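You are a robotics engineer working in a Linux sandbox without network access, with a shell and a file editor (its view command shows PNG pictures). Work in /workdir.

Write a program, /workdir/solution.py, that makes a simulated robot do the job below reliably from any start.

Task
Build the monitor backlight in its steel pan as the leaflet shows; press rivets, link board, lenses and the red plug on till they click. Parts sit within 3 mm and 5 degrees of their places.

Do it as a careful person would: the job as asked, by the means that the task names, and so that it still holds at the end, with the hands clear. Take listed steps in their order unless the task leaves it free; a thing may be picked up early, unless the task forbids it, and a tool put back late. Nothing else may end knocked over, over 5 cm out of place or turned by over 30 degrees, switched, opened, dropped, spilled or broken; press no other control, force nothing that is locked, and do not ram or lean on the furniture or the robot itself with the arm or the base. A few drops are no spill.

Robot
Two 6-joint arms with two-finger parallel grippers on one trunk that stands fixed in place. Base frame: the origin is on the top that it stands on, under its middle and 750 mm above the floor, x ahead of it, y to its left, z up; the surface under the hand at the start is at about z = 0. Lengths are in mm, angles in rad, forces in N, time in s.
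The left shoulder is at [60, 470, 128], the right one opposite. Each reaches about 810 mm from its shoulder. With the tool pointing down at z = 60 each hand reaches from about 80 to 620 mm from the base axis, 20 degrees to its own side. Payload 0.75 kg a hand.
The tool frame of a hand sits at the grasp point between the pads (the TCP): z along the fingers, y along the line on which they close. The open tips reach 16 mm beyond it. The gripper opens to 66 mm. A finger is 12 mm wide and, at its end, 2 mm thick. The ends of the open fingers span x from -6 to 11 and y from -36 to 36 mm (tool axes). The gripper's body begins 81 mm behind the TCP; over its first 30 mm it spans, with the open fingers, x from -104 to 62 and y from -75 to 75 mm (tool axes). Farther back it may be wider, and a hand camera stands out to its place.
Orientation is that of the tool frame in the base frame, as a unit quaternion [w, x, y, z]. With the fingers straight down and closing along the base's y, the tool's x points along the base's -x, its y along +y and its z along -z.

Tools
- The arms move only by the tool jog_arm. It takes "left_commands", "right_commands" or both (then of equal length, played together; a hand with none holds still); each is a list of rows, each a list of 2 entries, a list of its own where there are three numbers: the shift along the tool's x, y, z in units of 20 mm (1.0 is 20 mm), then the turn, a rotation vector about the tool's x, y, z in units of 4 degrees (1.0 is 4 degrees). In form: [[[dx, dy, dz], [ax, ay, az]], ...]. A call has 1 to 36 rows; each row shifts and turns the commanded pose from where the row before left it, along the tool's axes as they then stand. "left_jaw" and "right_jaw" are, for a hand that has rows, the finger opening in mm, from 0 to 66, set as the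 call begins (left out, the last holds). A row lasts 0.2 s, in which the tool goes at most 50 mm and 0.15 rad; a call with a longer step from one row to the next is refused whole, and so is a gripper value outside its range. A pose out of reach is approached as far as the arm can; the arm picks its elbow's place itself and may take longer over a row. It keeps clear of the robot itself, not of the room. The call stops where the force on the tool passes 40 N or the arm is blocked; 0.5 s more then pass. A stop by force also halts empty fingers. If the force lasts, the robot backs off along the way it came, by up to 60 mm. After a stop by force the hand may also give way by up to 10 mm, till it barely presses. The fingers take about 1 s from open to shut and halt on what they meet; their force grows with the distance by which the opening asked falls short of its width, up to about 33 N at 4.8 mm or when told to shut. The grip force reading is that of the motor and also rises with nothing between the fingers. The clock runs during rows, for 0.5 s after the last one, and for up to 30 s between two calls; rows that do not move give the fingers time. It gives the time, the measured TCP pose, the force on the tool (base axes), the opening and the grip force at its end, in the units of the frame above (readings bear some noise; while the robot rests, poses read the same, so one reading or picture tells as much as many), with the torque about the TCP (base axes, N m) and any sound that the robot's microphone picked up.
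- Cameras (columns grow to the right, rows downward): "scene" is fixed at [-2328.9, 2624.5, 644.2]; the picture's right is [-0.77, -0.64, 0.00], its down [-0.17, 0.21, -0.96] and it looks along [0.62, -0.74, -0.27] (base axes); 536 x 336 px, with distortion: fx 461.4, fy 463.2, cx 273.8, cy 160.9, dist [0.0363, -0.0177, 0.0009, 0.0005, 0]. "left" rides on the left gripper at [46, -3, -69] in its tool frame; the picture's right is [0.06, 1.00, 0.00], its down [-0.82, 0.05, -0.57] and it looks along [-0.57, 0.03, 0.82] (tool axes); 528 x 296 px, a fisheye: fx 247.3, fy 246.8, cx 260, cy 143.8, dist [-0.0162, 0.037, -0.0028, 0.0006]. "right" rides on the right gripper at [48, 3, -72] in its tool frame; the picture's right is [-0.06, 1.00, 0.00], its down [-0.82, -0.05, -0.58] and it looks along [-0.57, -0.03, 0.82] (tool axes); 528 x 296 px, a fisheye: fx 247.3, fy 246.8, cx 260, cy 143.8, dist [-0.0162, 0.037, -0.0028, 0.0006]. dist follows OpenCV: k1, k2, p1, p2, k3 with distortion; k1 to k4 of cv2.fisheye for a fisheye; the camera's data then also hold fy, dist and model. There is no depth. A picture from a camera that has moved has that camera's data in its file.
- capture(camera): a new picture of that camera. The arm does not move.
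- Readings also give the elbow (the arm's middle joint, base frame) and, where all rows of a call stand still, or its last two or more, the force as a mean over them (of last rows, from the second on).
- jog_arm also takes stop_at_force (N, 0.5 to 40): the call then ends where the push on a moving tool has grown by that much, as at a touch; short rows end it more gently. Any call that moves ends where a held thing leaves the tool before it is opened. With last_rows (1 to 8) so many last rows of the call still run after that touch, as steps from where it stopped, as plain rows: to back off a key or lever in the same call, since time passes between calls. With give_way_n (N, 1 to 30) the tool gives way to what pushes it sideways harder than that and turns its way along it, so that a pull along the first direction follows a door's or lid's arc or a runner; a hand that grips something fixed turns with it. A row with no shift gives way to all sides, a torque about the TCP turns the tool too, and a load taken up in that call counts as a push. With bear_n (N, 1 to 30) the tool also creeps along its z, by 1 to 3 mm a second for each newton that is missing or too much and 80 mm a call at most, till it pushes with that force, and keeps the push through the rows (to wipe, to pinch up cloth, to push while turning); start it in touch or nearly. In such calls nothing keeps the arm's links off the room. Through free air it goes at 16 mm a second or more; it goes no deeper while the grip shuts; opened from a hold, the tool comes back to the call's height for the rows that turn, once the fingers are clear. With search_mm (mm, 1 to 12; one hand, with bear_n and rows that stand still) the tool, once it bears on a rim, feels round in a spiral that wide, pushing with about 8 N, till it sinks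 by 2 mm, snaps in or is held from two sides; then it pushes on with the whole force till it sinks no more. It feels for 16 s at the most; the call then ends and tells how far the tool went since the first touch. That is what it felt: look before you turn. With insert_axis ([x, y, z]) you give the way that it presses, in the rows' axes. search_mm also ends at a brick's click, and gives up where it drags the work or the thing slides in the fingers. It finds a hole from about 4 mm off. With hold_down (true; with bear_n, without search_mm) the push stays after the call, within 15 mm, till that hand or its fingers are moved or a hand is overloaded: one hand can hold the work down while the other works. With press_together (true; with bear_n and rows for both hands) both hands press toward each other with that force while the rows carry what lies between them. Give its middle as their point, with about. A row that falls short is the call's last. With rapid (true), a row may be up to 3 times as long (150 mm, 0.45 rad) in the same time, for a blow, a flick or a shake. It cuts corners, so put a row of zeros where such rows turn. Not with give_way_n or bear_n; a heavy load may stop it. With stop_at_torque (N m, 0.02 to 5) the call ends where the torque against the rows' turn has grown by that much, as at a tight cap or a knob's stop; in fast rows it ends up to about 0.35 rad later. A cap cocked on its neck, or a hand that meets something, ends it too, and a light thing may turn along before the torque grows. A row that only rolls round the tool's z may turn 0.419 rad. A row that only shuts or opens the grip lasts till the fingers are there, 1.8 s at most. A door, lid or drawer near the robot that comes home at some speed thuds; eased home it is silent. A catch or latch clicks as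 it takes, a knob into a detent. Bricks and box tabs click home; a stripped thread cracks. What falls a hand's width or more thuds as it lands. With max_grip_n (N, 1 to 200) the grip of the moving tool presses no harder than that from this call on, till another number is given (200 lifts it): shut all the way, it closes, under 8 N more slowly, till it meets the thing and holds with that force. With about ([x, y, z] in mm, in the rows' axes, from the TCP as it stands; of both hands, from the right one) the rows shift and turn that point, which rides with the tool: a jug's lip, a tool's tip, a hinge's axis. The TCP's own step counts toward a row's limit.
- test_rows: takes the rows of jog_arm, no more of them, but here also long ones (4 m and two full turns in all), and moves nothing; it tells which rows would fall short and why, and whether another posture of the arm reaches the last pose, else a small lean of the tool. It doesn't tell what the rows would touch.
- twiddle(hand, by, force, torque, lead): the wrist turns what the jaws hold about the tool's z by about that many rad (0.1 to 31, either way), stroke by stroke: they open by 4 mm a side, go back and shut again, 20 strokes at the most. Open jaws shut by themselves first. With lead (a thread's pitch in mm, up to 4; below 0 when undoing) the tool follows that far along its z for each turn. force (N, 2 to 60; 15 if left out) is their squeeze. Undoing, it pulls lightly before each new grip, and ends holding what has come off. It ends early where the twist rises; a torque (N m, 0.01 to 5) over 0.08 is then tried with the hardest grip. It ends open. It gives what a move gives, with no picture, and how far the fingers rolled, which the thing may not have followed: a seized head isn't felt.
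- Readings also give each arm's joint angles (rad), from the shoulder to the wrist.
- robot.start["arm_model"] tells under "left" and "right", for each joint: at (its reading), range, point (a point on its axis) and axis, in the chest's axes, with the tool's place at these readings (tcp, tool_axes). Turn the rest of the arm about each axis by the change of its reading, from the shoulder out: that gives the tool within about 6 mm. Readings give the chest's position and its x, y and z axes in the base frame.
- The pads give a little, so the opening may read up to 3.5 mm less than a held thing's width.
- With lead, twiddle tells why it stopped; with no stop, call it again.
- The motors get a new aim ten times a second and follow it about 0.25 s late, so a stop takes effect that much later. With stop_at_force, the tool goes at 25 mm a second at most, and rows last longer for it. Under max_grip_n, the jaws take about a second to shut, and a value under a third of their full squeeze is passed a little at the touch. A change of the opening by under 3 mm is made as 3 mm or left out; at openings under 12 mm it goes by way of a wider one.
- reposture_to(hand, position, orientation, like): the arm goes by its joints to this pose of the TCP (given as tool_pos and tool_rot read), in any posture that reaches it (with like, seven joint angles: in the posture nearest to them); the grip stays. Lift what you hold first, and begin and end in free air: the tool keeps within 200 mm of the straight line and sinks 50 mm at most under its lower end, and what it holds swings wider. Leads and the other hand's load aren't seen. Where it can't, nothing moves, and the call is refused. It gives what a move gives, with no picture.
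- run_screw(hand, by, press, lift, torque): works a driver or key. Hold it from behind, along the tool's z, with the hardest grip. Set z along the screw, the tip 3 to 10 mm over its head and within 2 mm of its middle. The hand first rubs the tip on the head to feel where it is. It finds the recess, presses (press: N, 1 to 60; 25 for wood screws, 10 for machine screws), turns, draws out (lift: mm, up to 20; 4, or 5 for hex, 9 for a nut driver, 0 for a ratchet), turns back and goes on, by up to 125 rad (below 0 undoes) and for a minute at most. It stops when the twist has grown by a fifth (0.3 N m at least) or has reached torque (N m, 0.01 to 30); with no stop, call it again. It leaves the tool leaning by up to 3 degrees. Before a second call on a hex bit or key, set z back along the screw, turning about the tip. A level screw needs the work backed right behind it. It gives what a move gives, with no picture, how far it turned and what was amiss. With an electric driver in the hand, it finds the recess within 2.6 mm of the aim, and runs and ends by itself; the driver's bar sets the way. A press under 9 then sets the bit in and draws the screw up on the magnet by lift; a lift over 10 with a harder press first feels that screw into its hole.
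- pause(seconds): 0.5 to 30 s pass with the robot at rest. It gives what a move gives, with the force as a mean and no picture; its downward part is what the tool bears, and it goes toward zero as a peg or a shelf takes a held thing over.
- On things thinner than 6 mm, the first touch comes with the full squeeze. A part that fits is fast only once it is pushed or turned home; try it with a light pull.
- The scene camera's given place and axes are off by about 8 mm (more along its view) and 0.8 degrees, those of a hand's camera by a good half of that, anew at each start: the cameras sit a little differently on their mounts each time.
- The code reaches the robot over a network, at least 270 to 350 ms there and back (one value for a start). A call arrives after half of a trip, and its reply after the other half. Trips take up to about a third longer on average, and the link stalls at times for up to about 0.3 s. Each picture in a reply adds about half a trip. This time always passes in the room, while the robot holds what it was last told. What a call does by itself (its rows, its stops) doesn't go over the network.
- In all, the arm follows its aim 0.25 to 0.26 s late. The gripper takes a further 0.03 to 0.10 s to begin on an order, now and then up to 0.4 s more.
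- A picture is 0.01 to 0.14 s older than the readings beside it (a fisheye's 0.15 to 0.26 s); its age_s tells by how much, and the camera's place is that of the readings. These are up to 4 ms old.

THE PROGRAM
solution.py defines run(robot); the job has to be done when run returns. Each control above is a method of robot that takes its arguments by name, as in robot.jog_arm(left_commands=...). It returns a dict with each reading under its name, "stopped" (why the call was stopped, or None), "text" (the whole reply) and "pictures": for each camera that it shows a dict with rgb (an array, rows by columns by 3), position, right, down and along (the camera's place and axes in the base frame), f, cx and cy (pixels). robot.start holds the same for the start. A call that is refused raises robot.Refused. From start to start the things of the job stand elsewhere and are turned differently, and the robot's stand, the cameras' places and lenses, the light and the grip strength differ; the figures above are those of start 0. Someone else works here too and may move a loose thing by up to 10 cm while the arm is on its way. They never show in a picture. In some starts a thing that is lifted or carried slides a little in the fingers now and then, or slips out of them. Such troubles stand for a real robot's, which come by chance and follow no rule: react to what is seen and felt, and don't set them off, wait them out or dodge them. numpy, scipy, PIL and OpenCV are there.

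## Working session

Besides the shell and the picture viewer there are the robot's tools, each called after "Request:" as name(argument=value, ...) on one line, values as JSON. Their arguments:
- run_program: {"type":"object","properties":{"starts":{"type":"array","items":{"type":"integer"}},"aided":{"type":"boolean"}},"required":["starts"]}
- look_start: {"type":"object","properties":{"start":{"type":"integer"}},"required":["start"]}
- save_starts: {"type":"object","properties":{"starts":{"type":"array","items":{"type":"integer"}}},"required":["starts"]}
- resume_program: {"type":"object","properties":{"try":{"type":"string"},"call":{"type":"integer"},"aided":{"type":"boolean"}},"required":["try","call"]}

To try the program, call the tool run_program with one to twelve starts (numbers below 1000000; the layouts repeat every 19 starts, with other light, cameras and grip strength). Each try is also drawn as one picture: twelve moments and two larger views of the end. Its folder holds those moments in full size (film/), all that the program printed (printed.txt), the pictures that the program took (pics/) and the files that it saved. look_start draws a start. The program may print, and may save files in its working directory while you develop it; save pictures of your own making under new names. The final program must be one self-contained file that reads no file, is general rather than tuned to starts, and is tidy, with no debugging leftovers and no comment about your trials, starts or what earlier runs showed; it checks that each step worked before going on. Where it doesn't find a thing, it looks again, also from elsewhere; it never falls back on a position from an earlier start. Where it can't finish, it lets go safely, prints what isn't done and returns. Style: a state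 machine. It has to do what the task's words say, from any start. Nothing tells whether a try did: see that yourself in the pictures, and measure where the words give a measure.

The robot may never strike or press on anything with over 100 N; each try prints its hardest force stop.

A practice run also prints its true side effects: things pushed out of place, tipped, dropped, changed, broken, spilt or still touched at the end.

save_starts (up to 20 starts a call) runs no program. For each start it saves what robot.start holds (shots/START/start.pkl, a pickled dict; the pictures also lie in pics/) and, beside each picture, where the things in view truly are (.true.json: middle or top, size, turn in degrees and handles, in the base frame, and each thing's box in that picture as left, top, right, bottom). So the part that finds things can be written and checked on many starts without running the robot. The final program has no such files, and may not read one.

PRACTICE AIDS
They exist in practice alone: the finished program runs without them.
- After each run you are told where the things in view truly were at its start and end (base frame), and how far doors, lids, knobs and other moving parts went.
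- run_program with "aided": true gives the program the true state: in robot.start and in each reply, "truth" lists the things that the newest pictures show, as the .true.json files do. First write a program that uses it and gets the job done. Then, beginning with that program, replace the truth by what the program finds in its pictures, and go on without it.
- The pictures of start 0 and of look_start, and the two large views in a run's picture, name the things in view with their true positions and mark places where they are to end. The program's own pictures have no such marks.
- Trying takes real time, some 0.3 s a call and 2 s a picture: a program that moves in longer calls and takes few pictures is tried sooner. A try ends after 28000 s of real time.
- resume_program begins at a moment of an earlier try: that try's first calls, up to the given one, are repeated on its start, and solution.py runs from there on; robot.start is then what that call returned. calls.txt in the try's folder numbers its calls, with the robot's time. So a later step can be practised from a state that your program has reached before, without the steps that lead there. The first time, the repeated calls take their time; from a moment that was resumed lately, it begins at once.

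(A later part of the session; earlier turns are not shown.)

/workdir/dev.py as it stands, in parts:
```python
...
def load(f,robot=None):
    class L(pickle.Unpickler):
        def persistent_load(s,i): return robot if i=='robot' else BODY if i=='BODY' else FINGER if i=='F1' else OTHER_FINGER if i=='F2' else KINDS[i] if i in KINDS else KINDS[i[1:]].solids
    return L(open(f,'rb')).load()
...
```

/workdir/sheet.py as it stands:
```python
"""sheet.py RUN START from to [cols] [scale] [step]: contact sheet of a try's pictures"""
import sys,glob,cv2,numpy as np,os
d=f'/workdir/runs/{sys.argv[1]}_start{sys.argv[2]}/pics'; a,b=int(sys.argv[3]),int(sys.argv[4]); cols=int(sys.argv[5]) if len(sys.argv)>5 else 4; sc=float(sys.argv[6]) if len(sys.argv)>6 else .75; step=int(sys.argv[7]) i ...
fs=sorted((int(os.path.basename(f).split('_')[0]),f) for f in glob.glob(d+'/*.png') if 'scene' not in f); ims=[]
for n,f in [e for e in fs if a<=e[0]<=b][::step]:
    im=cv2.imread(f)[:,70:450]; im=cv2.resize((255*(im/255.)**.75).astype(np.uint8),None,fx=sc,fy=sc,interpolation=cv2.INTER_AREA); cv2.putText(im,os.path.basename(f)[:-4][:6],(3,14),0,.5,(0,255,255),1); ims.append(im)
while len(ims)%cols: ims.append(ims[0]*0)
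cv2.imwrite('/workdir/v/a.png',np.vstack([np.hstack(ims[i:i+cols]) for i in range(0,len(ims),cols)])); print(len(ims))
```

```bash
cd /workdir && cat src/k_job.py
```

```text
from j_work import *
# ---------------------------------------------------------------- the job


class State(Enum):
    CALIBRATE = auto()      # find the kit, and each arm's errors
    SURVEY = auto()         # look over the table for parts that are not known
    CHOOSE = auto()         # take the next seat, and a part for it or one that is in the way
    INSPECT = auto()        # look closely at that part
    GRASP = auto()
    LAY = auto()            # put it down on the board, to take it anew or to have it out of the way
    ALIGN = auto()          # hold it over its seat and measure both
    FIT = auto()            # feel it into its seat
    PUSH = auto()           # push it home
    LINE_UP = auto()        # swing a bar, by the rivet that is in its hole, till that hole is over the pan's
    CHECK = auto()          # see that it has stayed there
    PRESS = auto()          # push it home with the fingertips
    AUDIT = auto()          # look over the whole build
    RECOVER = auto()        # after a move that was stopped or a part that slipped
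    GIVE_UP = auto()
    FINISH = auto()


# How often a state may come up on the way to one seat.
PATIENCE = {State.CALIBRATE: 3, State.SURVEY: 6, State.CHOOSE: 24, State.INSPECT: 24, State.ALIGN: 14,
            State.RECOVER: 10}
TAPS, ROUNDS, SWINGS, PRESSES, AUDITS = 8, 4, 4, 2, 3


class Job:
    def __init__(self, robot):
        self.cell = Cell(robot)
        self.seats = self.cell.seats
        self.seat = self.part = self.move = self.cord = None
        self.arm, self.pictures = self.cell.arms[0], []
        self.visits = dict.fromkeys(State, 0)
        self.rounds = self.swings = self.presses = self.audits = self.progress = 0

    def run(self, state=State.CALIBRATE):
        while state:
            self.visits[state] += 1
            if self.visits[state] > PATIENCE.get(state, np.inf):
                state = State.GIVE_UP
            try:
                state = getattr(self, state.name.lower())()
            except Interrupted as reason:
                print(f"{state.name.capitalize()} was interrupted: {reason}")
                state = {State.GIVE_UP: State.FINISH, State.FINISH: None}.get(state, State.RECOVER)
        undone = [seat.kind.name for seat in self.seats if not seat.part]
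        print(f"Not done: {', '.join(undone)}." if undone else "The backlight is built.")

    @property
    def clicked(self):
        return self.cell.link.clicked

    @property
    def height(self):
        """How high the held part is above its target."""
        return (self.arm.tip @ self.arm.hold - self.move.target)[2, 3]

    def shun(self):
        """Has the present part taken in another way next time."""
        if self.move and self.move.part is self.part:
            self.part.shunned.append((self.move.arm.side, self.move.pick))

    def calibrate(self):
        cell, self.pictures = self.cell, []
        for arm in cell.arms[::-1]:
            cell.park(arm)
        for arm in cell.arms:
            pictures = cell.calibrate(arm, 15 + 25 * (self.visits[State.CALIBRATE] - 1))
            cell.park(arm)
            if not pictures:
                return State.CALIBRATE
            self.pictures += pictures
        cell.floor = Ground([(KIT, np.eye(4))] + surroundings(cell.arms))
        return State.SURVEY

    def survey(self):
        cell, again = self.cell, self.visits[State.SURVEY] - 1
        spots = np.array(OVERVIEWS + WIDER_VIEWS * (again > 0)) + 35 * about(2, 2.4 * again)[:2, 0] * (again > 0)
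        pictures, self.pictures = self.pictures + cell.overviews(spots, 25 * (again % 3) * (-1) ** again), []
        if again > 2:
            cell.refuted = []
        cell.take_stock(pictures)
        return State.SURVEY if not again and any(cell.missing(kind) for kind in LOOKS) else State.CHOOSE

    def choose(self):
        cell, self.presses = self.cell, 0
        self.seat = next((seat for seat in self.seats if not seat.part), None)
        if not self.seat:
            return State.AUDIT
        loose = [part for part in cell.parts if not part.seated]
        parts = ([part for part in loose if part.in_pan and len(part.shunned) < 4]
                 or [part for part in loose if part.kind is self.seat.kind])
        if not parts:
            return State.SURVEY
        self.part = min(parts, key=self.effort) if len(parts) > 1 else parts[0]
        return State.INSPECT

    def effort(self, part):
        if part.kind is not self.seat.kind:
            return -1.0
        move = plan_move(self.cell.arms, part, self.seat.place, self.cell.ground(part), stops=False)
        return min(move.cost if move else np.inf, 2 * REGRASP) + 2.0 * len(part.shunned)

    def inspect(self):
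        cell, part, expected = self.cell, self.part, self.part.middle
        pictures = cell.close_views(part, (0, 0, 40, -40)[self.visits[State.INSPECT] % 4])
        if not cell.find_again(part, pictures):
            cell.doubt(part)
            cell.parts.remove(part)
            self.pictures = pictures
            return State.SURVEY
        if norm(part.middle - expected) > 15:
            return State.INSPECT
        if not self.seat.on.part:
            return State.CHOOSE
        if part.kind is PLUG:
            pictures += cell.overviews([(part.middle[:2] + 2 * OUTLET[:2]) / 3 + (20, 0)])
            self.cord = trace_cord(part.place, pictures, cell.ground(part))
            part.place, part.slack = self.cord.plug, part.slack if part.laid else self.cord
        else:
            self.cord = cord_near(part, pictures)
        if part.kind is not self.seat.kind:
            if not part.in_pan:
                return State.CHOOSE
        elif self.seat.holds(part.place):
            if part.home or part.kind is BAR:
                return self.accept()
            if self.presses < PRESSES:
                return State.PRESS
        return State.GRASP

    def grasp(self):
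        cell, part, ground = self.cell, self.part, self.cell.ground(self.part)
        wanted = part.kind is self.seat.kind
        goal = self.seat.place if wanted else next(s for s in self.seats if s.kind is part.kind).drawn
        move = self.move = plan_move(cell.arms, part, goal, ground, self.cord, direct=wanted)
        if not move:
            part.shunned.append((None, np.eye(4)))
            return State.CHOOSE
        arm = self.arm = move.arm
        note("plan", arm.side, move.final, move.cost, [round(np.arctan2(t[2, 0], -t[2, 2]) / DEG) for t in (move.pick, move.target @ move.grasp)], move.opening, move.target[:3, 3])
        way = part.kind.way_out(move.pick)
        cell.travel(arm, shifted(move.pick, 32 * way), jaw=move.opening + 10 * (part.kind is not PLUG))
        arm.lower(shifted(move.pick, 23 * way), way=way)
        merit, place = confirm(part.kind, part.place, [cell.look(arm)], cell.things(part),
                               (1.5, 1.5, 0.2, 0.01, 0.01, 0.05))
        if merit < GLIMPSED:
            self.shun()
            return State.INSPECT
        part.place, move.pick = place, place @ inv(part.place) @ move.pick
        for leeway in (1.8, 1.8, 4.5):
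            arm.lower(shifted(move.pick, -0.2 * EZ), 13, way, move.opening)
            note("at", arm.tip[:3, 3] - move.pick[:3, 3])
            if norm((arm.tip - move.pick)[:3, 3]) < leeway:
                arm.jaws(0)
                break
        note("grip", arm.opening, move.width)
        if abs(arm.opening - (move.width - 1.2)) > 1.5:
            self.shun()
            if arm.opening < 3:
                cell.doubt(part)
            arm.jaws(move.opening)
            arm.rise(30, way)
            return State.INSPECT
        off = log6(inv(arm.tip) @ move.pick)
        arm.load, arm.gripped, arm.hold = part, arm.opening, exp6(off * [1, 0, 1, 0, 1, 0]) @ inv(move.grasp)
        self.rounds, self.presses, cell.link.clicked, part.home = 0, 0, False, False
        return State.ALIGN if move.final else State.LAY

    def lay(self):
        arm = self.arm
        tip = self.move.target @ inv(arm.hold)
        self.cell.travel(arm, shifted(tip, 20 * EZ))
        arm.lower(shifted(tip, 11 * EZ))
        arm.lower(shifted(tip, -0.5 * EZ), 4)
        note("laid", arm.tip[:3, 3] - tip[:3, 3])
        self.part.laid.append(self.move.target)
        self.let_go()
        return State.INSPECT

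    def put_back(self):
        """Makes the place where the part was taken its target again."""
        move, arm = self.move, self.arm
        place = move.pick @ arm.hold
        sunk = self.cell.ground().gap(apply(place, self.part.kind.points), 0)
        move.final, move.target, move.release = False, shifted(place, max(-sunk, 0) * EZ), move.opening
        self.shun()
        return State.LAY

    def let_go(self, force=0.0):
        """Opens the fingers, while they still bear down with this force, and rises."""
        arm = self.arm
        arm.load.place, arm.load = arm.tip @ arm.hold, None
        arm.bear(force)
        arm.jaws(self.move.release)
        arm.rise(36 if self.part.kind is PLUG else 28, self.part.kind.way_out(arm.tip))

    def align(self):
        cell, arm, seat = self.cell, self.arm, self.seat
        self.rounds, self.swings = self.rounds + 1, 0
        tip = shifted(self.move.target @ inv(arm.hold), seat.kind.entry * EZ)
        if self.rounds > ROUNDS or self.rounds > 1 and not has_room(arm, cell.ground(), tip):
            return self.put_back()
        tip = shifted(tip, (6 if self.rounds % 2 else 9) * EZ)
        cell.travel(arm, shifted(tip, 9 * EZ))
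        arm.lower(tip)
        picture, hold = cell.look(arm), arm.hold
        held, borne = cell.see_load(arm, picture), cell.see_seat(picture, seat)
        if seat.kind is RIVET and (not borne and self.rounds > 1 or abs(seat.astray) > 4):
            seat.on.part.seated, seat.on.part = False, None
            return self.put_back()
        if not (held and borne):
            return State.ALIGN
        for tilt in (0, 3, -3, 6, -6):
            self.move.target = seat.like(self.part.place) @ pose(rotation=rot(arm.hold[1, :3] * tilt * DEG))
            if has_room(arm, cell.ground(), shifted(self.move.target @ inv(arm.hold), 0.8 * seat.kind.engaged * EZ)):
                note("tilt", tilt)
                return State.ALIGN if norm(rotvec(inv(hold) @ arm.hold)) > 0.3 else State.FIT
        return self.put_back()

    def fit(self):
        arm, kind = self.arm, self.seat.kind
        tip, caught, self.seat.tried = self.move.target @ inv(arm.hold), kind.caught, True
        search, low = Search(kind, tip, 0.7 + 0.3 * self.rounds), kind.engaged - 1.5
        for _ in range(TAPS):
            aim = search.best()
            over = arm.lower(shifted(tip, (*aim, low)), max(kind.entry + 3, caught + 4.5) - low)
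            landed = arm.tip
            note("tap", aim, (over - tip)[:3, 3], (landed - tip)[:3, 3])
            if self.height > caught and not self.clicked:
                arm.bear(kind.forces[0])
                note("trial", (arm.tip - tip)[:3, 3], self.clicked)
            yields = (landed - arm.tip)[2, 3] > 0.35
            if kind is PLUG and yields and caught < self.height < caught + 0.9 and not self.clicked:
                arm.bear(kind.forces[1])
                note("trial", (arm.tip - tip)[:3, 3], self.clicked)
            if self.height < caught or self.clicked:
                return State.PUSH
            search.missed([(place - tip)[:2, 3] for place in (over, landed)])
            caught = max(caught, self.height - 1.8)
        return State.ALIGN

    def push(self):
        arm, kind, start = self.arm, self.seat.kind, self.arm.tip
        for force in kind.forces:
            tipping = kind is PLUG and norm((arm.tip - start)[:2, 3]) > 2.5
            if not (self.clicked or tipping) and self.height > (1 if kind is BAR else -1.5):
                arm.bear(force)
                note("push", force, (arm.tip @ arm.hold - self.move.target)[:3, 3], self.clicked)
        if self.clicked or (self.plug_is_in() if kind is PLUG else self.height < kind.firm):
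            self.let_go(2 if kind is BAR else 5)
            return State.CHECK
        if kind is RIVET and self.height < kind.caught and self.swings < SWINGS:
            return State.LINE_UP
        return State.ALIGN

    def plug_is_in(self):
        """Whether the plug is seen to be in its socket; as it can tip in the fingers, their height won't tell."""
        arm = self.arm
        arm.bear(5)
        seen = self.cell.see_load(arm, self.cell.look(arm))
        note("in?", seen, log6(inv(self.seat.place) @ arm.tip @ arm.hold) * np.repeat([1, 1 / DEG], 3), self.seat.holds(arm.tip @ arm.hold))
        return seen and self.seat.holds(arm.tip @ arm.hold)

    def line_up(self):
        cell, arm, seat = self.cell, self.arm, self.seat
        self.swings += 1
        arm.bear(0)
        cell.see_seat(cell.look(arm), seat)
        shift = -np.clip(seat.astray, -1.5, 1.5) if abs(seat.astray) > 0.35 else 0.6 * (-1) ** self.swings
        before = arm.tip
        arm.slide((shift, 0, 0.4))
        seat.on.part.place = swung(seat.on.part.place, (arm.tip - before)[0, 3])
        return State.PUSH

    def check(self):
        cell, part = self.cell, self.part
        part.place, part.home = self.seat.like(part.place), self.clicked
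        if part.home:                       # a plug may have clicked askew, and is pressed square
            return State.PRESS if part.kind is PLUG and not self.presses else self.accept()
        if part.kind is BAR or self.presses:
            return State.INSPECT
        merit, place = confirm(part.kind, part.place, [cell.look(self.arm)], cell.things(part),
                               (0.7, 0.7, 0.7, 0.01, 0.01, 0.01))
        if merit < FOUND + 0.2 or not self.seat.holds(place):
            return State.INSPECT
        part.place = place
        return State.PRESS

    def accept(self):
        """The part is home in its seat. A bar can swing there till its rivet is in."""
        part, seat = self.part, self.seat
        if part.kind is RIVET:
            seat.on.part.place = seat.on.place
        if part.kind is BAR:
            part.place = swung(seat.place, apply(inv(seat.place) @ part.place, (0, BOSS_Y, 0))[0])
        else:
            part.place = seat.like(part.place)
        part.seated, seat.part, self.cell.link.clicked = True, part, False
        taken = sum(bool(each.part) for each in self.seats)
        if taken > self.progress:
            self.progress, self.visits = taken, dict.fromkeys(State, 0)
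        return State.CHOOSE

    def press(self):
        cell, part, kind = self.cell, self.part, self.part.kind
        self.presses, cell.link.clicked = self.presses + 1, part.home
        top = np.r_[part.place[:2, 3], self.seat.place[2, 3] + kind.points[:, 2].max()]
        headings, leans = (v.ravel() for v in np.meshgrid(np.arange(24) * np.pi / 12, np.array([0, -15, -30]) * DEG))
        rotations = pointing(headings, leans)
        tips = pose(top - 4.95 * rotations[..., 0] * (leans < 0)[:, None], rotations)
        costs = np.array([rate_hand(arm, cell.ground(), tips) + 2 * (leans < 0) for arm in cell.arms])
        side, best = np.unravel_index(costs.argmin(), costs.shape)
        if not np.isfinite(costs[side, best]):
            return State.INSPECT
        arm, tip = cell.arms[side], tips[best]
        self.arm = arm
        cell.travel(arm, shifted(tip, 22 * EZ), jaw=7)
        arm.lower(shifted(tip, 13 * EZ))
        arm.lower(shifted(tip, (kind.engaged - 1.5) * EZ), 5)
        note("poke", arm.tip[:3, 3] - tip[:3, 3])
        stands_out = arm.tip[2, 3] - tip[2, 3] > max(kind.firm, kind.engaged) + 2
        for force in () if stands_out else (23, 32):
            arm.bear(force)
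            note("poke", force, arm.tip[:3, 3] - tip[:3, 3], self.clicked)
            if self.clicked or arm.tip[2, 3] < tip[2, 3] - 2.5:
                break
        arm.bear(0)
        arm.rise(14)
        arm.rise(16, jaw=40)
        return State.INSPECT if stands_out else State.CHECK

    def audit(self):
        cell, self.audits = self.cell, self.audits + 1
        pictures = cell.overviews(((0, -60), (0, 55)))
        for seat in self.seats if self.audits <= AUDITS else ():
            part = seat.part
            if any(other.on is seat for other in self.seats):
                continue
            if not best_views(pictures, part.middle, 1):
                pictures += cell.close_views(part)
            merit, place = confirm(part.kind, part.place, best_views(pictures, part.middle, 2), cell.things(part),
                                   (1, 1, 0.7, 0.01, 0.01, 0.01))
            note("audit", part.kind.name, merit)
            if merit < GLIMPSED or not seat.holds(place):
                self.seat, self.part, seat.part, part.seated = seat, part, None, False
                return State.INSPECT
        return State.FINISH

    def recover(self):
        cell, arm, part = self.cell, self.arm, self.part
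        if cell.floor is None:
            return State.CALIBRATE
        cell.link.call("pause", seconds=0.6)
        if arm.load and self.clicked:
            self.let_go(5)
        elif arm.slipped:
            part.place, arm.load = dropped(part.kind, arm.tip @ arm.hold, cell.ground()), None
        for each in cell.arms:
            if each.tip[2, 3] < TRAVEL - 5:
                if not each.load:
                    each.jaws(each.opening + 5)
                each.rise(TRAVEL - each.tip[2, 3])
        if arm.load:
            return State.ALIGN if self.move.final else State.LAY
        if part not in cell.parts or part.seated:
            return State.CHOOSE
        if self.clicked and part.kind is self.seat.kind:
            return State.CHECK
        self.shun()
        return State.INSPECT

    def give_up(self):
        if self.arm.load:
            self.put_back()
            self.lay()
        return State.FINISH

    def finish(self):
        for arm in self.cell.arms:
            self.cell.park(arm)


def run(robot):
    Job(robot).run()
```

```bash
cd /workdir && head -3 runs/039_start76121/calls.txt | cut -c1-300; awk '{print $1,$2,$3,$4,$5,$6,$7,$8}' runs/039_start76121/calls.txt | sed -n '100,140p' | cut -c1-100; ls runs/039_start76121/pics | grep png | wc -l;  ls runs/039_start76121/pics | grep png | tr '\n' ' ' | sed 's/.png//g' | cut -c1-3000
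```

```text
1 2.1 s jog_arm
2 3.2 s reposture_to
3 5.6 s jog_arm
100 222.5 s jog_arm    
101 222.8 s capture    
102 224.8 s jog_arm    
103 225.8 s reposture_to    
104 228.0 s jog_arm    
105 229.3 s jog_arm    
106 230.3 s reposture_to    
107 232.6 s jog_arm    
108 234.1 s jog_arm    
109 235.1 s jog_arm    
110 236.7 s jog_arm    
111 238.2 s jog_arm    
112 243.3 s jog_arm    
113 243.6 s capture    
114 247.6 s jog_arm    
115 247.9 s capture    
116 254.1 s jog_arm    
117 255.1 s reposture_to    
118 258.6 s jog_arm    
119 258.9 s capture    
120 262.4 s jog_arm    
121 262.7 s capture    
122 266.1 s jog_arm    
123 266.4 s capture    
124 272.1 s jog_arm    
125 273.1 s reposture_to    
126 277.5 s jog_arm    
127 278.5 s jog_arm    
128 279.6 s reposture_to    
129 280.8 s jog_arm    
130 283.1 s jog_arm    
131 283.4 s capture    
132 284.8 s jog_arm    
133 285.9 s reposture_to    
134 287.5 s jog_arm    
135 288.7 s jog_arm    
136 289.8 s reposture_to    
137 291.0 s jog_arm    
138 293.7 s jog_arm    
139 295.1 s jog_arm    
140 296.1 s reposture_to    
133
000_left 000_right 000_scene 007_left 010_left 012_left 015_left 017_left 022_right 025_right 027_right 030_right 032_right 037_right 040_right 042_right 045_right 047_right 052_left 055_left 057_left 060_left 062_left 068_left 080_left 094_left 097_left 099_left 102_left 108_left 122_left 136_left 139_left 143_right 146_right 148_right 157_left 187_left 204_right 206_right 209_right 214_right 225_right 227_right 230_right 232_right 234_right 236_right 238_right 240_right 245_left 247_left 249_left 253_right 255_right 257_right 260_right 264_left 266_left 268_left 270_left 272_left 277_right 279_right 281_right 283_right 287_left 289_left 292_left 296_right 298_right 300_right 302_right 304_right 309_left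 311_left 313_left 317_right 319_right 321_right 324_right 326_right 330_left 332_left 334_left 338_right 341_right 343_right 345_right 349_left 351_left 353_left 355_left 357_left 362_right 364_right 366_right 368_right 372_left 374_left 376_left 381_right 383_right 385_right 387_right 389_right 393_left 395_left 397_left 399_left 404_right 406_right 408_right 410_right 414_left 416_left 418_left 422_right 424_right 427_right 429_right 431_right 435_left 437_left 439_left 441_left 445_right 447_right 450_right 452_right 456_left 458_left 460_left 
```

```bash
cd /workdir && cat dev.py; cat src/j_work.py
```

```text
import sys; sys.path.insert(0,'/workdir/src'); sys.path.insert(0,'/workdir')
import glob,os,importlib
globals().update({k:v for k,v in vars(importlib.import_module(os.path.basename(sorted(glob.glob('/workdir/src/[a-z]_*.py'))[-1])[:-3])).items() if not k.startswith('__')})
import pickle,time,io
np.set_printoptions(suppress=True,linewidth=190,precision=2)
KINDS={k.name:k for k in (PAN,BAR,RIVET,LINK,LENS,PLUG)}; KINDS['bar']=BAR
class Spy:
    """counts and records calls, reports sounds and stops"""
    def __init__(s,robot,n=0,record=False):
        s._r=robot; s.n=n; s.start=robot.start; s.Refused=robot.Refused; s.truth=robot.start.get('truth'); s.clock=0; s.rec=open('replies.pkl','wb') if record else None; s.events=[]
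    def __getattr__(s,name):
        def f(**k):
            try: r=getattr(s._r,name)(**k)
            except s.Refused as e: print('   REFUSED',name,e); s.events.append(f'refused@{s.n}'); raise
            s.n+=1
            if name!='capture': s.clock=r.get('clock')
            if r.get('truth'): s.truth=r['truth']
            if s.rec:
                d=dict(r); d['pictures']={c:{**p,'rgb':cv2.imencode('.png',np.asarray(p['rgb']))[1]} for c,p in (r.get('pictures') or {}).items()}; pickle.dump((s.n,name,k,d),s.rec); s.rec.flush()
            ex={k:v for k,v in r.items() if not k.startswith(('left','right','chest')) and k not in('stopped','text','clock','pictures','taken','truth','head pan, tilt') and v}
            if ex or r['stopped']:
                print(f'   [call {s.n}]',r['stopped'] or '',ex or '')
                if r['stopped'] or ex!={'heard':'snap'}: s.events.append(f"{str(r['stopped'] or ex.get('heard') or ex)[:28]}@{s.n}")
            return r
        return f
@__import__("functools").lru_cache(1)
def replies(d):
    h=open(d+'/replies.pkl','rb'); out=[]
    while True:
        try: out.append(pickle.load(h))
        except Exception: return out
class Replay:
    class Refused(Exception): pass
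    def __init__(s,d,n): s.R=[e for e in replies(d) if e[0]>n]; s.start={}
    def __getattr__(s,name):
        def f(**k):
            while True:
                n,nm,_,r=s.R.pop(0)
                if nm==name: break
                print('   (replay skips',n,nm,')')
            return {**r,"pictures":{c:{**p,"rgb":cv2.imdecode(p["rgb"],1)} for c,p in r["pictures"].items()}}
        return f
class Dumper(pickle.Pickler):
    def persistent_id(s,o):
        if isinstance(o,Spy): return 'robot'
        if isinstance(o,Kind): return o.name
        if o is BODY: return 'BODY'
        if o is FINGER: return 'F1'
        if o is OTHER_FINGER: return 'F2'
        for k in KINDS.values():
            if o is k.solids: return 'S'+k.name
    def reducer_override(s,o):
        if type(o) is Picture:
            d=dict(vars(o)); d.pop('yuv'); d['rgb']=d['rgb'].astype(np.float16); return _pic,(),d,None,None,_setpic
        if type(o) is Ground:
            import zlib; return _ground,(zlib.compress(o.heights.tobytes(),1),)
        return NotImplemented
def _pic(): return Picture.__new__(Picture)
def _setpic(p,d): p.hiding=[]; p.__dict__.update(d); p.rgb=p.rgb.astype(np.float32); p.tint(1)
def _ground(b):
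    import zlib; g=Ground(); g.heights=np.frombuffer(zlib.decompress(b),np.float32).reshape(g.SIZE).copy(); return g
def save(o,f): 
    with open(f,'wb') as h: Dumper(h).dump(o)
def load(f,robot=None):
    class L(pickle.Unpickler):
        def persistent_load(s,i): return robot if i=='robot' else BODY if i=='BODY' else FINGER if i=='F1' else OTHER_FINGER if i=='F2' else KINDS[i] if i in KINDS else KINDS[i[1:]].solids
    return L(open(f,'rb')).load()
def mark(cell,o=None):
    n=cell.link.robot.n; save(cell if o is None else o,f'at{n}.pkl'); print(f'== call {n} t={cell.link.robot.clock}')
def layout(s):
    import lay
    T=lay.things(s%19); O=np.array([t['centre'] for t in T if 'pan' in t['name']][0],float); O[2]=0
    return [(k,np.array(t['centre'])-O,t) for t in T for k,n in ((RIVET,'rivet'),(LINK,'link'),(LENS,'lens'),(PLUG,'plug')) if n in t['name']]
def show(arm,tag='',ref=None):
    t=arm.tip; print(tag,(t[:3,3]-(0 if ref is None else ref[:3,3])).round(2),'w',arm.opening,'F',arm.reading('wrist_force'))
def crop(p,centre,half=40,scale=6,gain=1.0,things=None,gamma=1.0):
    u,v=p.project(np.array(centre,float)); hx,hy=(half,half) if np.isscalar(half) else half
    M=np.array([[scale,0,(hx-u)*scale],[0,scale,(hy-v)*scale]],float)
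    im=cv2.warpAffine(p.rgb[...,::-1].copy(),M,(int(2*hx*scale),int(2*hy*scale)),flags=cv2.INTER_CUBIC)
    im=np.clip(255*(np.clip(im*gain,0,255)/255)**gamma,0,255).astype(np.uint8)
    if things:
        pts=edge_points(p,things,4/scale)[0]; eye=p.frame[:3,3]
        near=cast(eye,unit(pts-eye),list(things)+p.riders())[0]; pts=pts[near*(np.linalg.norm(pts-eye,axis=1)-.6)<1]
        for x,y in p.project(pts)@M[:,:2].T+M[:,2]:
            if 0<=x<im.shape[1]-1 and 0<=y<im.shape[0]-1: im[int(round(y)),int(round(x))]=(0,255,0)
    return im
def grid(ims,cols,out='/workdir/v/a.png'):
    ims=list(ims)
    while len(ims)%cols: ims.append(ims[0]*0)
    cv2.imwrite(out,np.vstack([np.hstack(ims[i:i+cols]) for i in range(0,len(ims),cols)]))
def ortho(p,z,xs,ys,scale=5,gamma=.8,things=None):
    X,Y=np.meshgrid(np.arange(xs[1],xs[0],-1/scale),np.arange(ys[1],ys[0],-1/scale),indexing='ij')
    px=p.project(np.stack([X,Y,0*X+z],-1)); im=p.sample(px,p.rgb)[...,::-1]*p.inside(px)[...,None]
    im=np.ascontiguousarray(np.clip(255*(np.clip(im,0,255)/255)**gamma,0,255).astype(np.uint8))
    for y in np.arange(np.ceil(ys[0]/10)*10,ys[1],10):
        u=int((ys[1]-y)*scale); cv2.line(im,(u,0),(u,8),(0,0,255)); cv2.putText(im,str(int(y)),(u-10,20),0,.35,(0,0,255))
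    return im
WHERE=[None]
def start_number(): return int((WHERE[0] or os.getcwd()).split('start')[-1].split('_')[0])
def origin():
    import lay
    return np.array([t['centre'] for t in lay.things(start_number()%19) if 'pan' in t['name']][0],float)*[1,1,0]
def true_of(c,part,near=None):
    """(true middle - believed middle, true tilt, true yaw) from the newest picture's truth"""
    word={'link board':'link','light bar':'bar'}.get(part.kind.name,part.kind.name); near=part.middle if near is None else near
    T=[t for t in c.link.robot.truth or [] if word in t['name'] and 'centre' in t]
    if not T: return None
    t=min(T,key=lambda t:norm(t['centre']-origin()-near)); return t['centre']-origin()-near,t.get('tilt'),t.get('yaw')
def surveys():
    fs=glob.glob('/workdir/runs/019_start*/at41.pkl')+glob.glob('/workdir/runs/020_start*/at41.pkl')+glob.glob('/workdir/runs/027_start*/at41.pkl')
    return sorted(((int(f.split('start')[1].split('/')[0]),f) for f in fs),key=lambda e:e[0]%19)
_layout=layout
def layout(s):
    extra={9:[(LENS,np.array([106,-106,12.]),{'yaw':0}),(RIVET,np.array([94,-66,13.]),{'yaw':48})],10:[(LENS,np.array([104,-34,12.]),{'yaw':0})],15:[(RIVET,np.array([141,-118,13.]),{'yaw':13})],16:[(RIVET,np.array([95,-102,13.]),{'yaw':-9})]}
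    return _layout(s)+extra.get(s%19,[])

import functools
@functools.lru_cache(None)
def _origin(s):
    import lay
    return np.array([t['centre'] for t in lay.things(s%19) if 'pan' in t['name']][0],float)*[1,1,0]
def origin(): return _origin(start_number())
SHORT=dict(CALIBRATE='',SURVEY='S',CHOOSE='',INSPECT='i',GRASP='g',LAY='L',ALIGN='a',FIT='f',PUSH='u',LINE_UP='~',CHECK='c',PRESS='P',AUDIT='A',RECOVER='R',GIVE_UP='X',FINISH='.')
TRAIL=[]
def hook(saving=True,until=None):
    for st in State:
        def wrapped(job,st=st,f=getattr(Job,st.name.lower())):
            r=job.cell.link.robot; t0=time.process_time()
            if until and until(job,st): raise SystemExit
            if saving and st not in (State.CALIBRATE,State.SURVEY,State.CHOOSE): save((job,st),f'ck{r.n}_{st.name}.pkl')
            print(f"{st.name} {job.part.kind.name if job.part and st not in (State.CHOOSE,State.SURVEY) else ''} n={r.n} t={r.clock}",flush=True); TRAIL.append(SHORT[st.name])
            out=f(job)
            if st is State.CHOOSE and out is State.INSPECT: TRAIL.append(' '+{BAR:'B',RIVET:'R',LINK:'K',LENS:'L',PLUG:'P'}[job.part.kind]+':')
            if st in (State.INSPECT,State.ALIGN,State.CHECK) and job.part:
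                p=job.part; e=true_of(job.cell,p); print('    belief',p.middle.round(1),'tilt',round(np.arccos(np.clip(p.place[2,2],-1,1))/DEG),'truth',e and e[0].round(1),e and e[1],f'cpu {time.process_time()-t0:.1f}')
            if st is State.SURVEY: print('    parts',*[f"{p.kind.name[:4]}({p.middle[0]:.0f},{p.middle[1]:.0f})" for p in job.cell.parts if not p.seated],f'cpu {time.process_time()-t0:.1f}')
            return out
        setattr(Job,st.name.lower(),wrapped)
    _missed=Search.missed
    def missed(s,o): TRAIL.append('-'); return _missed(s,o)
    Search.missed=missed
def harness(robot,ck=None,until=None,skip=()):
    import traceback
    out=sys.stdout; sys.stdout=open('log.txt','w'); t0=time.time(); err=''
    robot=Spy(robot,int(os.path.basename(ck)[2:].split('_')[0]) if ck else 0,True); hook(True,until)
    try:
        if ck: job,st=load(ck,robot); job.run(st)
        else: job=Job(robot); job.seats[:]=[s for s in job.seats if s.kind not in skip]; job.run()
    except SystemExit: pass
    except Exception: err=traceback.format_exc(); print(err)
    sys.stdout.close(); sys.stdout=out
    print(''.join(TRAIL),f'| {sum(bool(s.part) for s in job.seats)}/12',*robot.events,f'cpu {time.process_time():.0f} real {time.time()-t0:.0f}',err[-500:])
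def replay(ck,states=1):
    d=os.path.dirname(ck); WHERE[0]=d; n=int(os.path.basename(ck)[2:].split('_')[0]); robot=Spy(Replay(d,n),n); job,st=load(ck,robot)
    job.seen=[]; _look=Cell.look
    def look(c,a): p=_look(c,a); job.seen.append(p); return p
    Cell.look=look
    for _ in range(states): st=getattr(job,st.name.lower())(); print('->',st)
    Cell.look=_look
    return job
def case(kind,s,n): return load(glob.glob(f'/tmp/cases/{kind}_{s}_{n}_*.pkl')[0])

class _Dummy:
    Refused=Exception
    start=pickle.load(open('/workdir/shots/0/start.pkl','rb'))
def built_job(robot=None,upto=11):
    """a Job whose first seats are taken by parts at their drawn places"""
    job=Job(robot or _Dummy()); c=job.cell
    for s in job.seats[:upto]:
        p=Part(s.kind,s.drawn,True); p.home=True; s.part=p; s.tried=True; c.parts.append(p)
    job.progress=upto
    return job
def rebuild(run,start,ns):
    """job and fitted pictures from the picture files of an unaided try"""
    import json
    WHERE[0]=f'/workdir/runs/{run}_start{start}'; job=built_job(); c=job.cell
    for a in c.arms: a.base=pose(-origin())
    c.floor=Ground([(KIT,np.eye(4))]+surroundings(c.arms)); pics=[]
    for n in ns:
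        f=glob.glob(f'{WHERE[0]}/pics/{n}_*.png')[0]; d=json.load(open(f[:-3]+'json')); d['rgb']=cv2.imread(f)[...,::-1]; p=Picture(d); a=c.arms['right' in f]
        p.own=[(s,inv(a.camera)@pl) for s,pl in fingers(66.)]
        fr=pose(d['position']-origin(),np.c_[d['right'],d['down'],d['along']]); p.frame=fr; p.balance(c.things())
        turns=np.r_[[(0,0,0)],4*DEG*np.eye(3),-4*DEG*np.eye(3)]
        search_camera(p,c.things(),[fr@pose((0,0,z),rot(t)) for t in turns for z in (0,8)],(15,15,15,.06,.06,.06)); p.balance(c.things())
        fit=search_camera(p,c.things(),[p.frame],(3,3,3,.01,.01,.01)); print(n,round(fit.support,2),fit.count,end='; '); pics.append(p)
    return job,pics
from i_find import *
# ---------------------------------------------------------------- the two arms at the kit

# The first pictures: the left TCP's x, y, z, heading and lean in the base frame; the right one mirrors it.
FIRST_VIEWS = ((270, 200, 200, -10, 20), (330, 130, 170, -75, 15), (260, 30, 160, -110, 5),
               (250, 60, 130, 20, 10), (300, 170, 130, -40, -10))
OVERVIEWS = ((-50, -190), (-50, -320), (110, -320), (120, -170), (120, -20), (90, 130), (0, 215), (-90, 0))
WIDER_VIEWS = ((0, -40), (-150, -170), (-70, -420), (60, -420), (190, -330), (110, 260), (-100, 250), (-150, 100))
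FOUND = 0.45            # the least merit of a part that is really there
GLIMPSED = 0.3          # the same for a part that is expected, and may be half hidden


class Cell:
    """Both arms, what is known of the parts, and the ways to look and move among them."""

    def __init__(self, robot):
        self.link = Link(robot)
        self.arms = [Arm("left", self.link), Arm("right", self.link)]
        self.pan = Part(PAN, np.eye(4), seated=True)
        self.parts, self.seats = [self.pan], list_seats(self.pan)
        self.floor = None
        self.refuted = []           # (kind, middle) where a closer look or the fingers found no such part

    def other(self, arm):
        return self.arms[arm is self.arms[0]]

    def things(self, without=None):
        held = [arm.load for arm in self.arms]
        return [(KIT, np.eye(4))] + [part.thing for part in self.parts if part is not without and part not in held]

    def landmarks(self):
        return [(KIT, np.eye(4))] + [part.thing for part in self.parts if part.seated and part.kind in (PAN, BAR)]

    def ground(self, without=None):
        return Ground(self.things(without)[1:], self.floor)

    def missing(self, kind):
        return kind.count - sum(part.kind is kind for part in self.parts)

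    def snap(self, arm):
        picture = Picture(self.link.call("capture", camera=arm.side)["pictures"][arm.side])
        picture.joints, picture.opening, picture.blur = arm.joints, arm.opening, arm.blur
        place_picture(arm, picture)
        return picture

    def look(self, arm):
        """A picture, with its colours balanced and its pose checked against the kit."""
        picture, other = self.snap(arm), self.other(arm)
        hand = [(solids, other.tip @ place) for solids, place in fingers(other.opening) + [(BODY, np.eye(4))]]
        if arm.load:
            arm.load.place = arm.tip @ arm.hold
        picture.hiding = hand + [each.load.thing for each in self.arms if each.load]
        factors = picture.balance(self.things())
        if factors is None:
            picture.tint(arm.colours)
        else:
            arm.colours = factors
        fit = fit_camera(picture, self.landmarks(), (1.5, 1.5, 1.5, 0.008, 0.008, 0.008), ((2, 3), (1, 3), (1, 2)))
        if fit.support > 0.35 and fit.count > 80:
            arm.sightings.append((picture.joints, picture.frame @ FOCUS, 2 * fit.cover))
            arm.calibrate()
        place_picture(arm, picture)
        if fit.count > 80:
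            fit_camera(picture, self.landmarks(), (0.3, 0.3, 0.3, 0.002, 0.002, 0.002), ((1, 2),))
        picture.hiding = hand
        return picture

    def calibrate(self, arm, lift):
        """Finds the kit and the arm's errors from pictures of the kit as it is delivered. Gives them if they agree."""
        side, pictures = -arm.sign, []
        kit = self.landmarks() + [(BAR.solids, pose((0, y, REST_TOP), about(2, np.pi / 2))) for y in REST_YS]
        for x, y, z, heading, lean in FIRST_VIEWS:
            tcp = pose((x, side * y, z + lift), pointing(side * heading * DEG, lean * DEG))
            arm.follow([arm.solve(tcp)], jaw=66, rest=1)
            pictures.append(self.snap(arm))
        fit_mount(arm, pictures)
        if fit_arm(arm, pictures, kit) < 3:
            return []
        arm.blur = fit_blur(pictures, kit)
        return pictures

    def park(self, arm):
        spot = arm.base @ pose((270, -arm.sign * 340, 130), pointing(arm.sign * 0.55))
        if norm(arm.tip[:3, 3] - spot[:3, 3]) > 40:
            if self.floor is None:
                arm.follow([arm.joints_for(spot)])
            else:
                self.swing(arm, spot)
            arm.anchor()

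    def travel(self, arm, tip, **options):
        self.park(self.other(arm))
        self.swing(arm, tip, **options)

    def swing(self, arm, tip, **options):
        """Rises, goes over whatever lies between, and comes down to the pose."""
        ground, start, carries_plug = self.ground(), arm.tip, arm.load and arm.load.kind is PLUG
        if not carries_plug:
            ground.add(CORD_ROOM, pose((0, 0, 25 * self.seats[-1].tried)))
        points = np.r_[BODY_POINTS, FINGER_POINTS[::3] + FINGER_WAYS[::3] * arm.opening]
        if arm.load:
            points = np.r_[points, apply(arm.hold, arm.load.kind.points[::4])]
        ends = [t if t[2, 3] > TRAVEL - 14 else raised(t) for t in (start, tip)]
        first, last = (arm.joints_near(pair)[1] for pair in zip((start, tip), ends))
        count = 1 + int(max(np.abs(last - first).max() / 0.12, norm(tip[:3, 3] - start[:3, 3]) / 30))
        tips = np.array([arm.tip_at(q) for q in np.linspace(first, last, count + 1)])
        level = np.linspace(ends[0][2, 3], ends[1][2, 3], count + 1)
        tips = shifted(tips, np.maximum(level - tips[:, 2, 3], 0)[:, None] * EZ)
        if carries_plug and count > 2:
            offsets = arch(ends[0][:3, 3], ends[1][:3, 3], np.linspace(0, 1, count + 1)) - tips[:, :3, 3]
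            arches = (shifted(tips, share * offsets) for share in (1, 0.8, 0.6, 0.4, 0.2))
            tips = next((each for each in arches if np.isfinite(strain(arm, each)).all()), tips)
        lifts = np.clip(14 - ground.gap(spread_out(tips, points), 8), 0, 90) * (count > 1)
        lifts = (lifts[:, None] - 12 * np.abs(np.subtract.outer(*[np.arange(count + 1)] * 2))).max(0)
        tips = list(shifted(tips, lifts[:, None] * EZ))
        arm.follow(arm.joints_near(line(start, tips[0]) + tips[1:] + line(tips[-1], tip)), **options)

    @staticmethod
    def facing(arm, point):
        return np.arctan2(*(point - apply(arm.base, arm.shoulder))[1::-1])

    def viewpoint(self, arm, point, ground, lean, heading, ahead):
        """A pose near the given lean and heading that has the point so far ahead of the fingers, and its cost."""
        turns, leans = (v.ravel() for v in np.meshgrid(np.arange(-150, 151, 15), np.arange(-35, 41, 5)))
        rotations = pointing(self.facing(arm, point) + turns * DEG, leans * DEG)
        tips = pose(point - rotations @ ahead, rotations)
        tips = shifted(tips, np.maximum(TRAVEL - 10 - tips[:, 2, 3], 0)[:, None] * EZ)
        costs = 0.4 * rate_hand(arm, ground, tips) + ((leans - lean) / 33) ** 2 + ((turns - heading) / 81) ** 2
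        costs[finger_gap(ground, tips, np.full(len(tips), 66.0), 8) < 6] = np.inf
        return tips[costs.argmin()], costs.min()

    def views(self, point, angles, ahead):
        """Pictures of a point, one for each (lean, heading), by the arm that is better placed."""
        ground, point = self.ground(), np.array(point, float)
        plans = [[self.viewpoint(arm, point, ground, *pair, ahead) for pair in angles] for arm in self.arms]
        costs = [np.mean([min(cost, 20) for _, cost in plan]) + 0.002 * norm(arm.tip[:3, 3] - point)
                 for arm, plan in zip(self.arms, plans)]
        arm, pictures = self.arms[np.argmin(costs)], []
        for tip, cost in plans[np.argmin(costs)]:
            if np.isfinite(cost):
                self.travel(arm, tip, jaw=66, rest=1)
                pictures.append(self.look(arm))
        return pictures

    def close_views(self, part, turn=0):
        if part.kind is BAR:
            return self.views(part.middle, ((-22, 35 + turn), (12, -20 + turn)), (-12, 0, 85))
        return self.views(part.middle, ((-30, 45 + turn), (20, turn), (-18, -40 + turn)), (-6, 0, 45))

    def overviews(self, spots, turn=0):
        return [picture for spot in spots for picture in self.views((*spot, 10), [(20, turn)], (-30, 0, 100))]

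    def sockets(self, kind):
        """Where such a part may stand upright: in a holder, or in a seat that is not known to be taken."""
        return HOLDERS.get(kind, []) + [seat.place for seat in self.seats
                                        if seat.kind is kind and seat.tried and seat.on.part and not seat.part]

    def credit(self, kind, sightings):
        """The sightings that are to be believed, the best first; those in places that proved empty count less."""
        rated = []
        for merit, place in sightings:
            doubts = sum(k is kind and norm(spot - apply(place, kind.middle)) < 9 for k, spot in self.refuted)
            rated.append((merit - 0.25 * min(doubts, 2), place))
        return [place for merit, place in sorted(rated, key=merit_of, reverse=True) if merit > FOUND]

    def take_stock(self, pictures):
        """Adds the parts that are missing, as far as the pictures show them; large ones come first."""
        for kinds in ((BAR, LINK, PLUG), (LENS, RIVET)):
            kinds = [kind for kind in kinds if self.missing(kind)]
            traces = Traces(shown(kinds[-1], pictures), self.things(), self.floor) if kinds else None
            for kind in kinds:
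                for place in self.credit(kind, traces.sightings(kind, self.missing(kind) + 2, self.sockets(kind))):
                    part = Part(kind, place)
                    known = any(norm(other.middle - part.middle) <= 10 for other in self.parts if not other.seated)
                    if self.missing(kind) and not known:
                        self.parts.append(part)

    def find_again(self, part, pictures):
        """Corrects the part's place by close pictures. Gives whether they show it near where it was."""
        traces = Traces(shown(part.kind, pictures), self.things(part), self.floor)
        found = self.credit(part.kind, traces.sightings(part.kind, 2, self.sockets(part.kind), part.place))
        if found:
            part.place = found[0]
        return bool(found)

    def doubt(self, part):
        self.refuted.append((part.kind, part.middle))

    def see_load(self, arm, picture):
        """Finds where the held part sits between the fingers, also if it has slid. Gives whether it is seen."""
        kind, pads, expected = arm.load.kind, arm.tip @ pose((0, 0, -1.5)), arm.tip @ arm.hold
        find = held_plug if kind is PLUG else held_part
        support, place = find(kind, expected, pads, shown(kind, [picture])[0], self.things())
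        note("held", support, log6(inv(pads) @ place @ inv(expected) @ pads) * np.repeat([1, 1 / DEG], 3))
        if support > 0.3:
            arm.load.place, arm.hold = place, inv(arm.tip) @ place
        return support > 0.3

    def see_seat(self, picture, seat):
        """Finds where the pan has got to in its jig, then the seat's bearer if it has play. Gives whether it shows."""
        built, bearer, pivot = [part for part in self.parts if part.seated], seat.on.part, pose(seat.place[:3, 3])
        rigid = [part for part in built if part is not bearer or seat.kind is not RIVET]
        others = self.things()[:1] + [part.thing for part in self.parts if part not in rigid]
        fit = Fit([picture], [part.thing for part in rigid], others, pivot, (0.6, 0.6, 0.1, 0.0005, 0.0005, 0.004),
                  ((1, 3), (1, 2)))
        for part in built:
            part.place = fit.motion @ part.place
        note("pan", fit.support, fit.count, fit.twist[:2], self.pan.place[:2, 3])
        if seat.kind not in (RIVET, PLUG) or fit.support < 0.3:
            return fit.support > 0.3
        start = swung(seat.on.place, seat.astray) if seat.kind is RIVET else seat.on.like(bearer.place)
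        others = self.things()[:1] + [part.thing for part in self.parts if part is not bearer]
        fit = Fit([picture], [(bearer.kind.solids, start)], others, pivot, (0.8, 0.3, 0.05, 0.0005, 0.0005, 0.006),
                  ((1, 4), (1, 2)), 2.0)
        if fit.support > 0.58:
            bearer.place = fit.motion @ start
        note("bearer", fit.support, fit.count, fit.twist[:3], "off", seat.place[:3, 3] - seat.drawn[:3, 3])
        return fit.support > 0.58 or seat.kind is PLUG
```

```bash
cd /workdir && python3 sheet.py 039 76121 186 262 5 0.8 && cp v/a.png v/a1.png && python3 - <<'E'
import json,glob,numpy as np,os
d='/workdir/runs/039_start76121/pics'
for n,f in sorted((int(os.path.basename(f).split('_')[0]),f) for f in glob.glob(d+'/*.json') if 'scene' not in f):
    if 200<=n<=345:
        j=json.load(open(f)); p=np.array(j['position']); a=np.array(j['along']); t=p-a*(p[2]/a[2]); print(n,os.path.basename(f)[4:5],p.round(0),t[:2].round(0),end=' | ')
E
```

```text
20
204 r [ 237. -383.  109.] [ 252. -185.] | 206 r [ 230. -279.  144.] [ 262. -253.] | 209 r [ 184. -276.  141.] [ 284. -279.] | 214 r [ 256. -224.   98.] [ 213. -327.] | 225 r [ 309. -345.  113.] [ 175. -192.] | 227 r [ 228. -275.  154.] [ 236. -227.] | 230 r [ 197. -304.  148.] [ 281. -225.] | 232 r [ 265. -145.  217.] [309. -93.] | 234 r [ 266. -274.  215.] [ 321. -235.] | 236 r [ 427. -276.  216.] [ 489. -251.] | 238 r [ 397. -158.  211.] [504. -75.] | 240 r [375. -50. 190.] [514. 109.] | 245 l [396. 188. 209.] [463. 142.] | 247 l [324. 262. 209.] [375. 229.] | 249 l [224.  59. 212.] [261. -13.] | 253 r [ 237. -115.  211.] [290. -88.] | 255 r [ 238. -247.  212.] [ 298. -232.] | 257 r [ 400. -245.  211.] [ 460. -249.] | 260 r [ 358. -109.  203.] [475. -81.] | 264 l [384. 110. 196.] [451. -15.]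 | 266 l [387. 198. 207.] [413. 149.] | 268 l [298. 285. 209.] [326. 234.] | 270 l [209.  69. 212.] [207.  10.] | 272 l [299.  66. 208.] [306. -34.] | 277 r [137. -96. 211.] [182. -58.] | 279 r [ 220. -344.  212.] [ 282. -345.] | 281 r [ 355. -346.  213.] [ 412. -361.] | 283 r [ 467. -254.  209.] [ 545. -265.] | 287 l [408. 330. 214.] [451. 290.] | 289 l [200. 323. 212.] [221. 266.] | 292 l [151. 172. 212.] [146. 114.] | 296 r [ 271. -183.  209.] [ 276. -119.] | 298 r [ 269. -311.  207.] [ 291. -250.] | 300 r [ 429. -314.  208.] [ 465. -260.] | 302 r [ 444. -183.  210.] [447. -96.] | 304 r [ 424. -109.  180.] [473.  80.] | 309 l [398. 129. 210.] [475. 155.] | 311 l [325. 222. 207.] [385. 229.] | 313 l [210.   7. 209.] [291.  -2.] | 317 r [338. -63. 206.] [302.  36.] | 319 r [ 172. -166.  210.] [ 157. -102.] | 321 r [ 250. -413.  211.] [ 292. -362.] | 324 r [ 381. -411.  208.] [ 428. -367.] | 326 r [ 501. -338.  209.] [ 552. -269.] | 330 l [432. 266. 208.] [489. 288.] | 332 l [226. 260. 209.] [288. 257.] | 334 l [172. 109. 210.] [229.  85.] | 338 r [ 285. -120.  209.] [325. -73.] | 341 r [ 287. -247.  208.] [ 338. -210.] | 343 r [ 434. -254.  210.] [ 509. -220.] | 345 r [ 406. -140.  195.] [520. -48.] | 
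```

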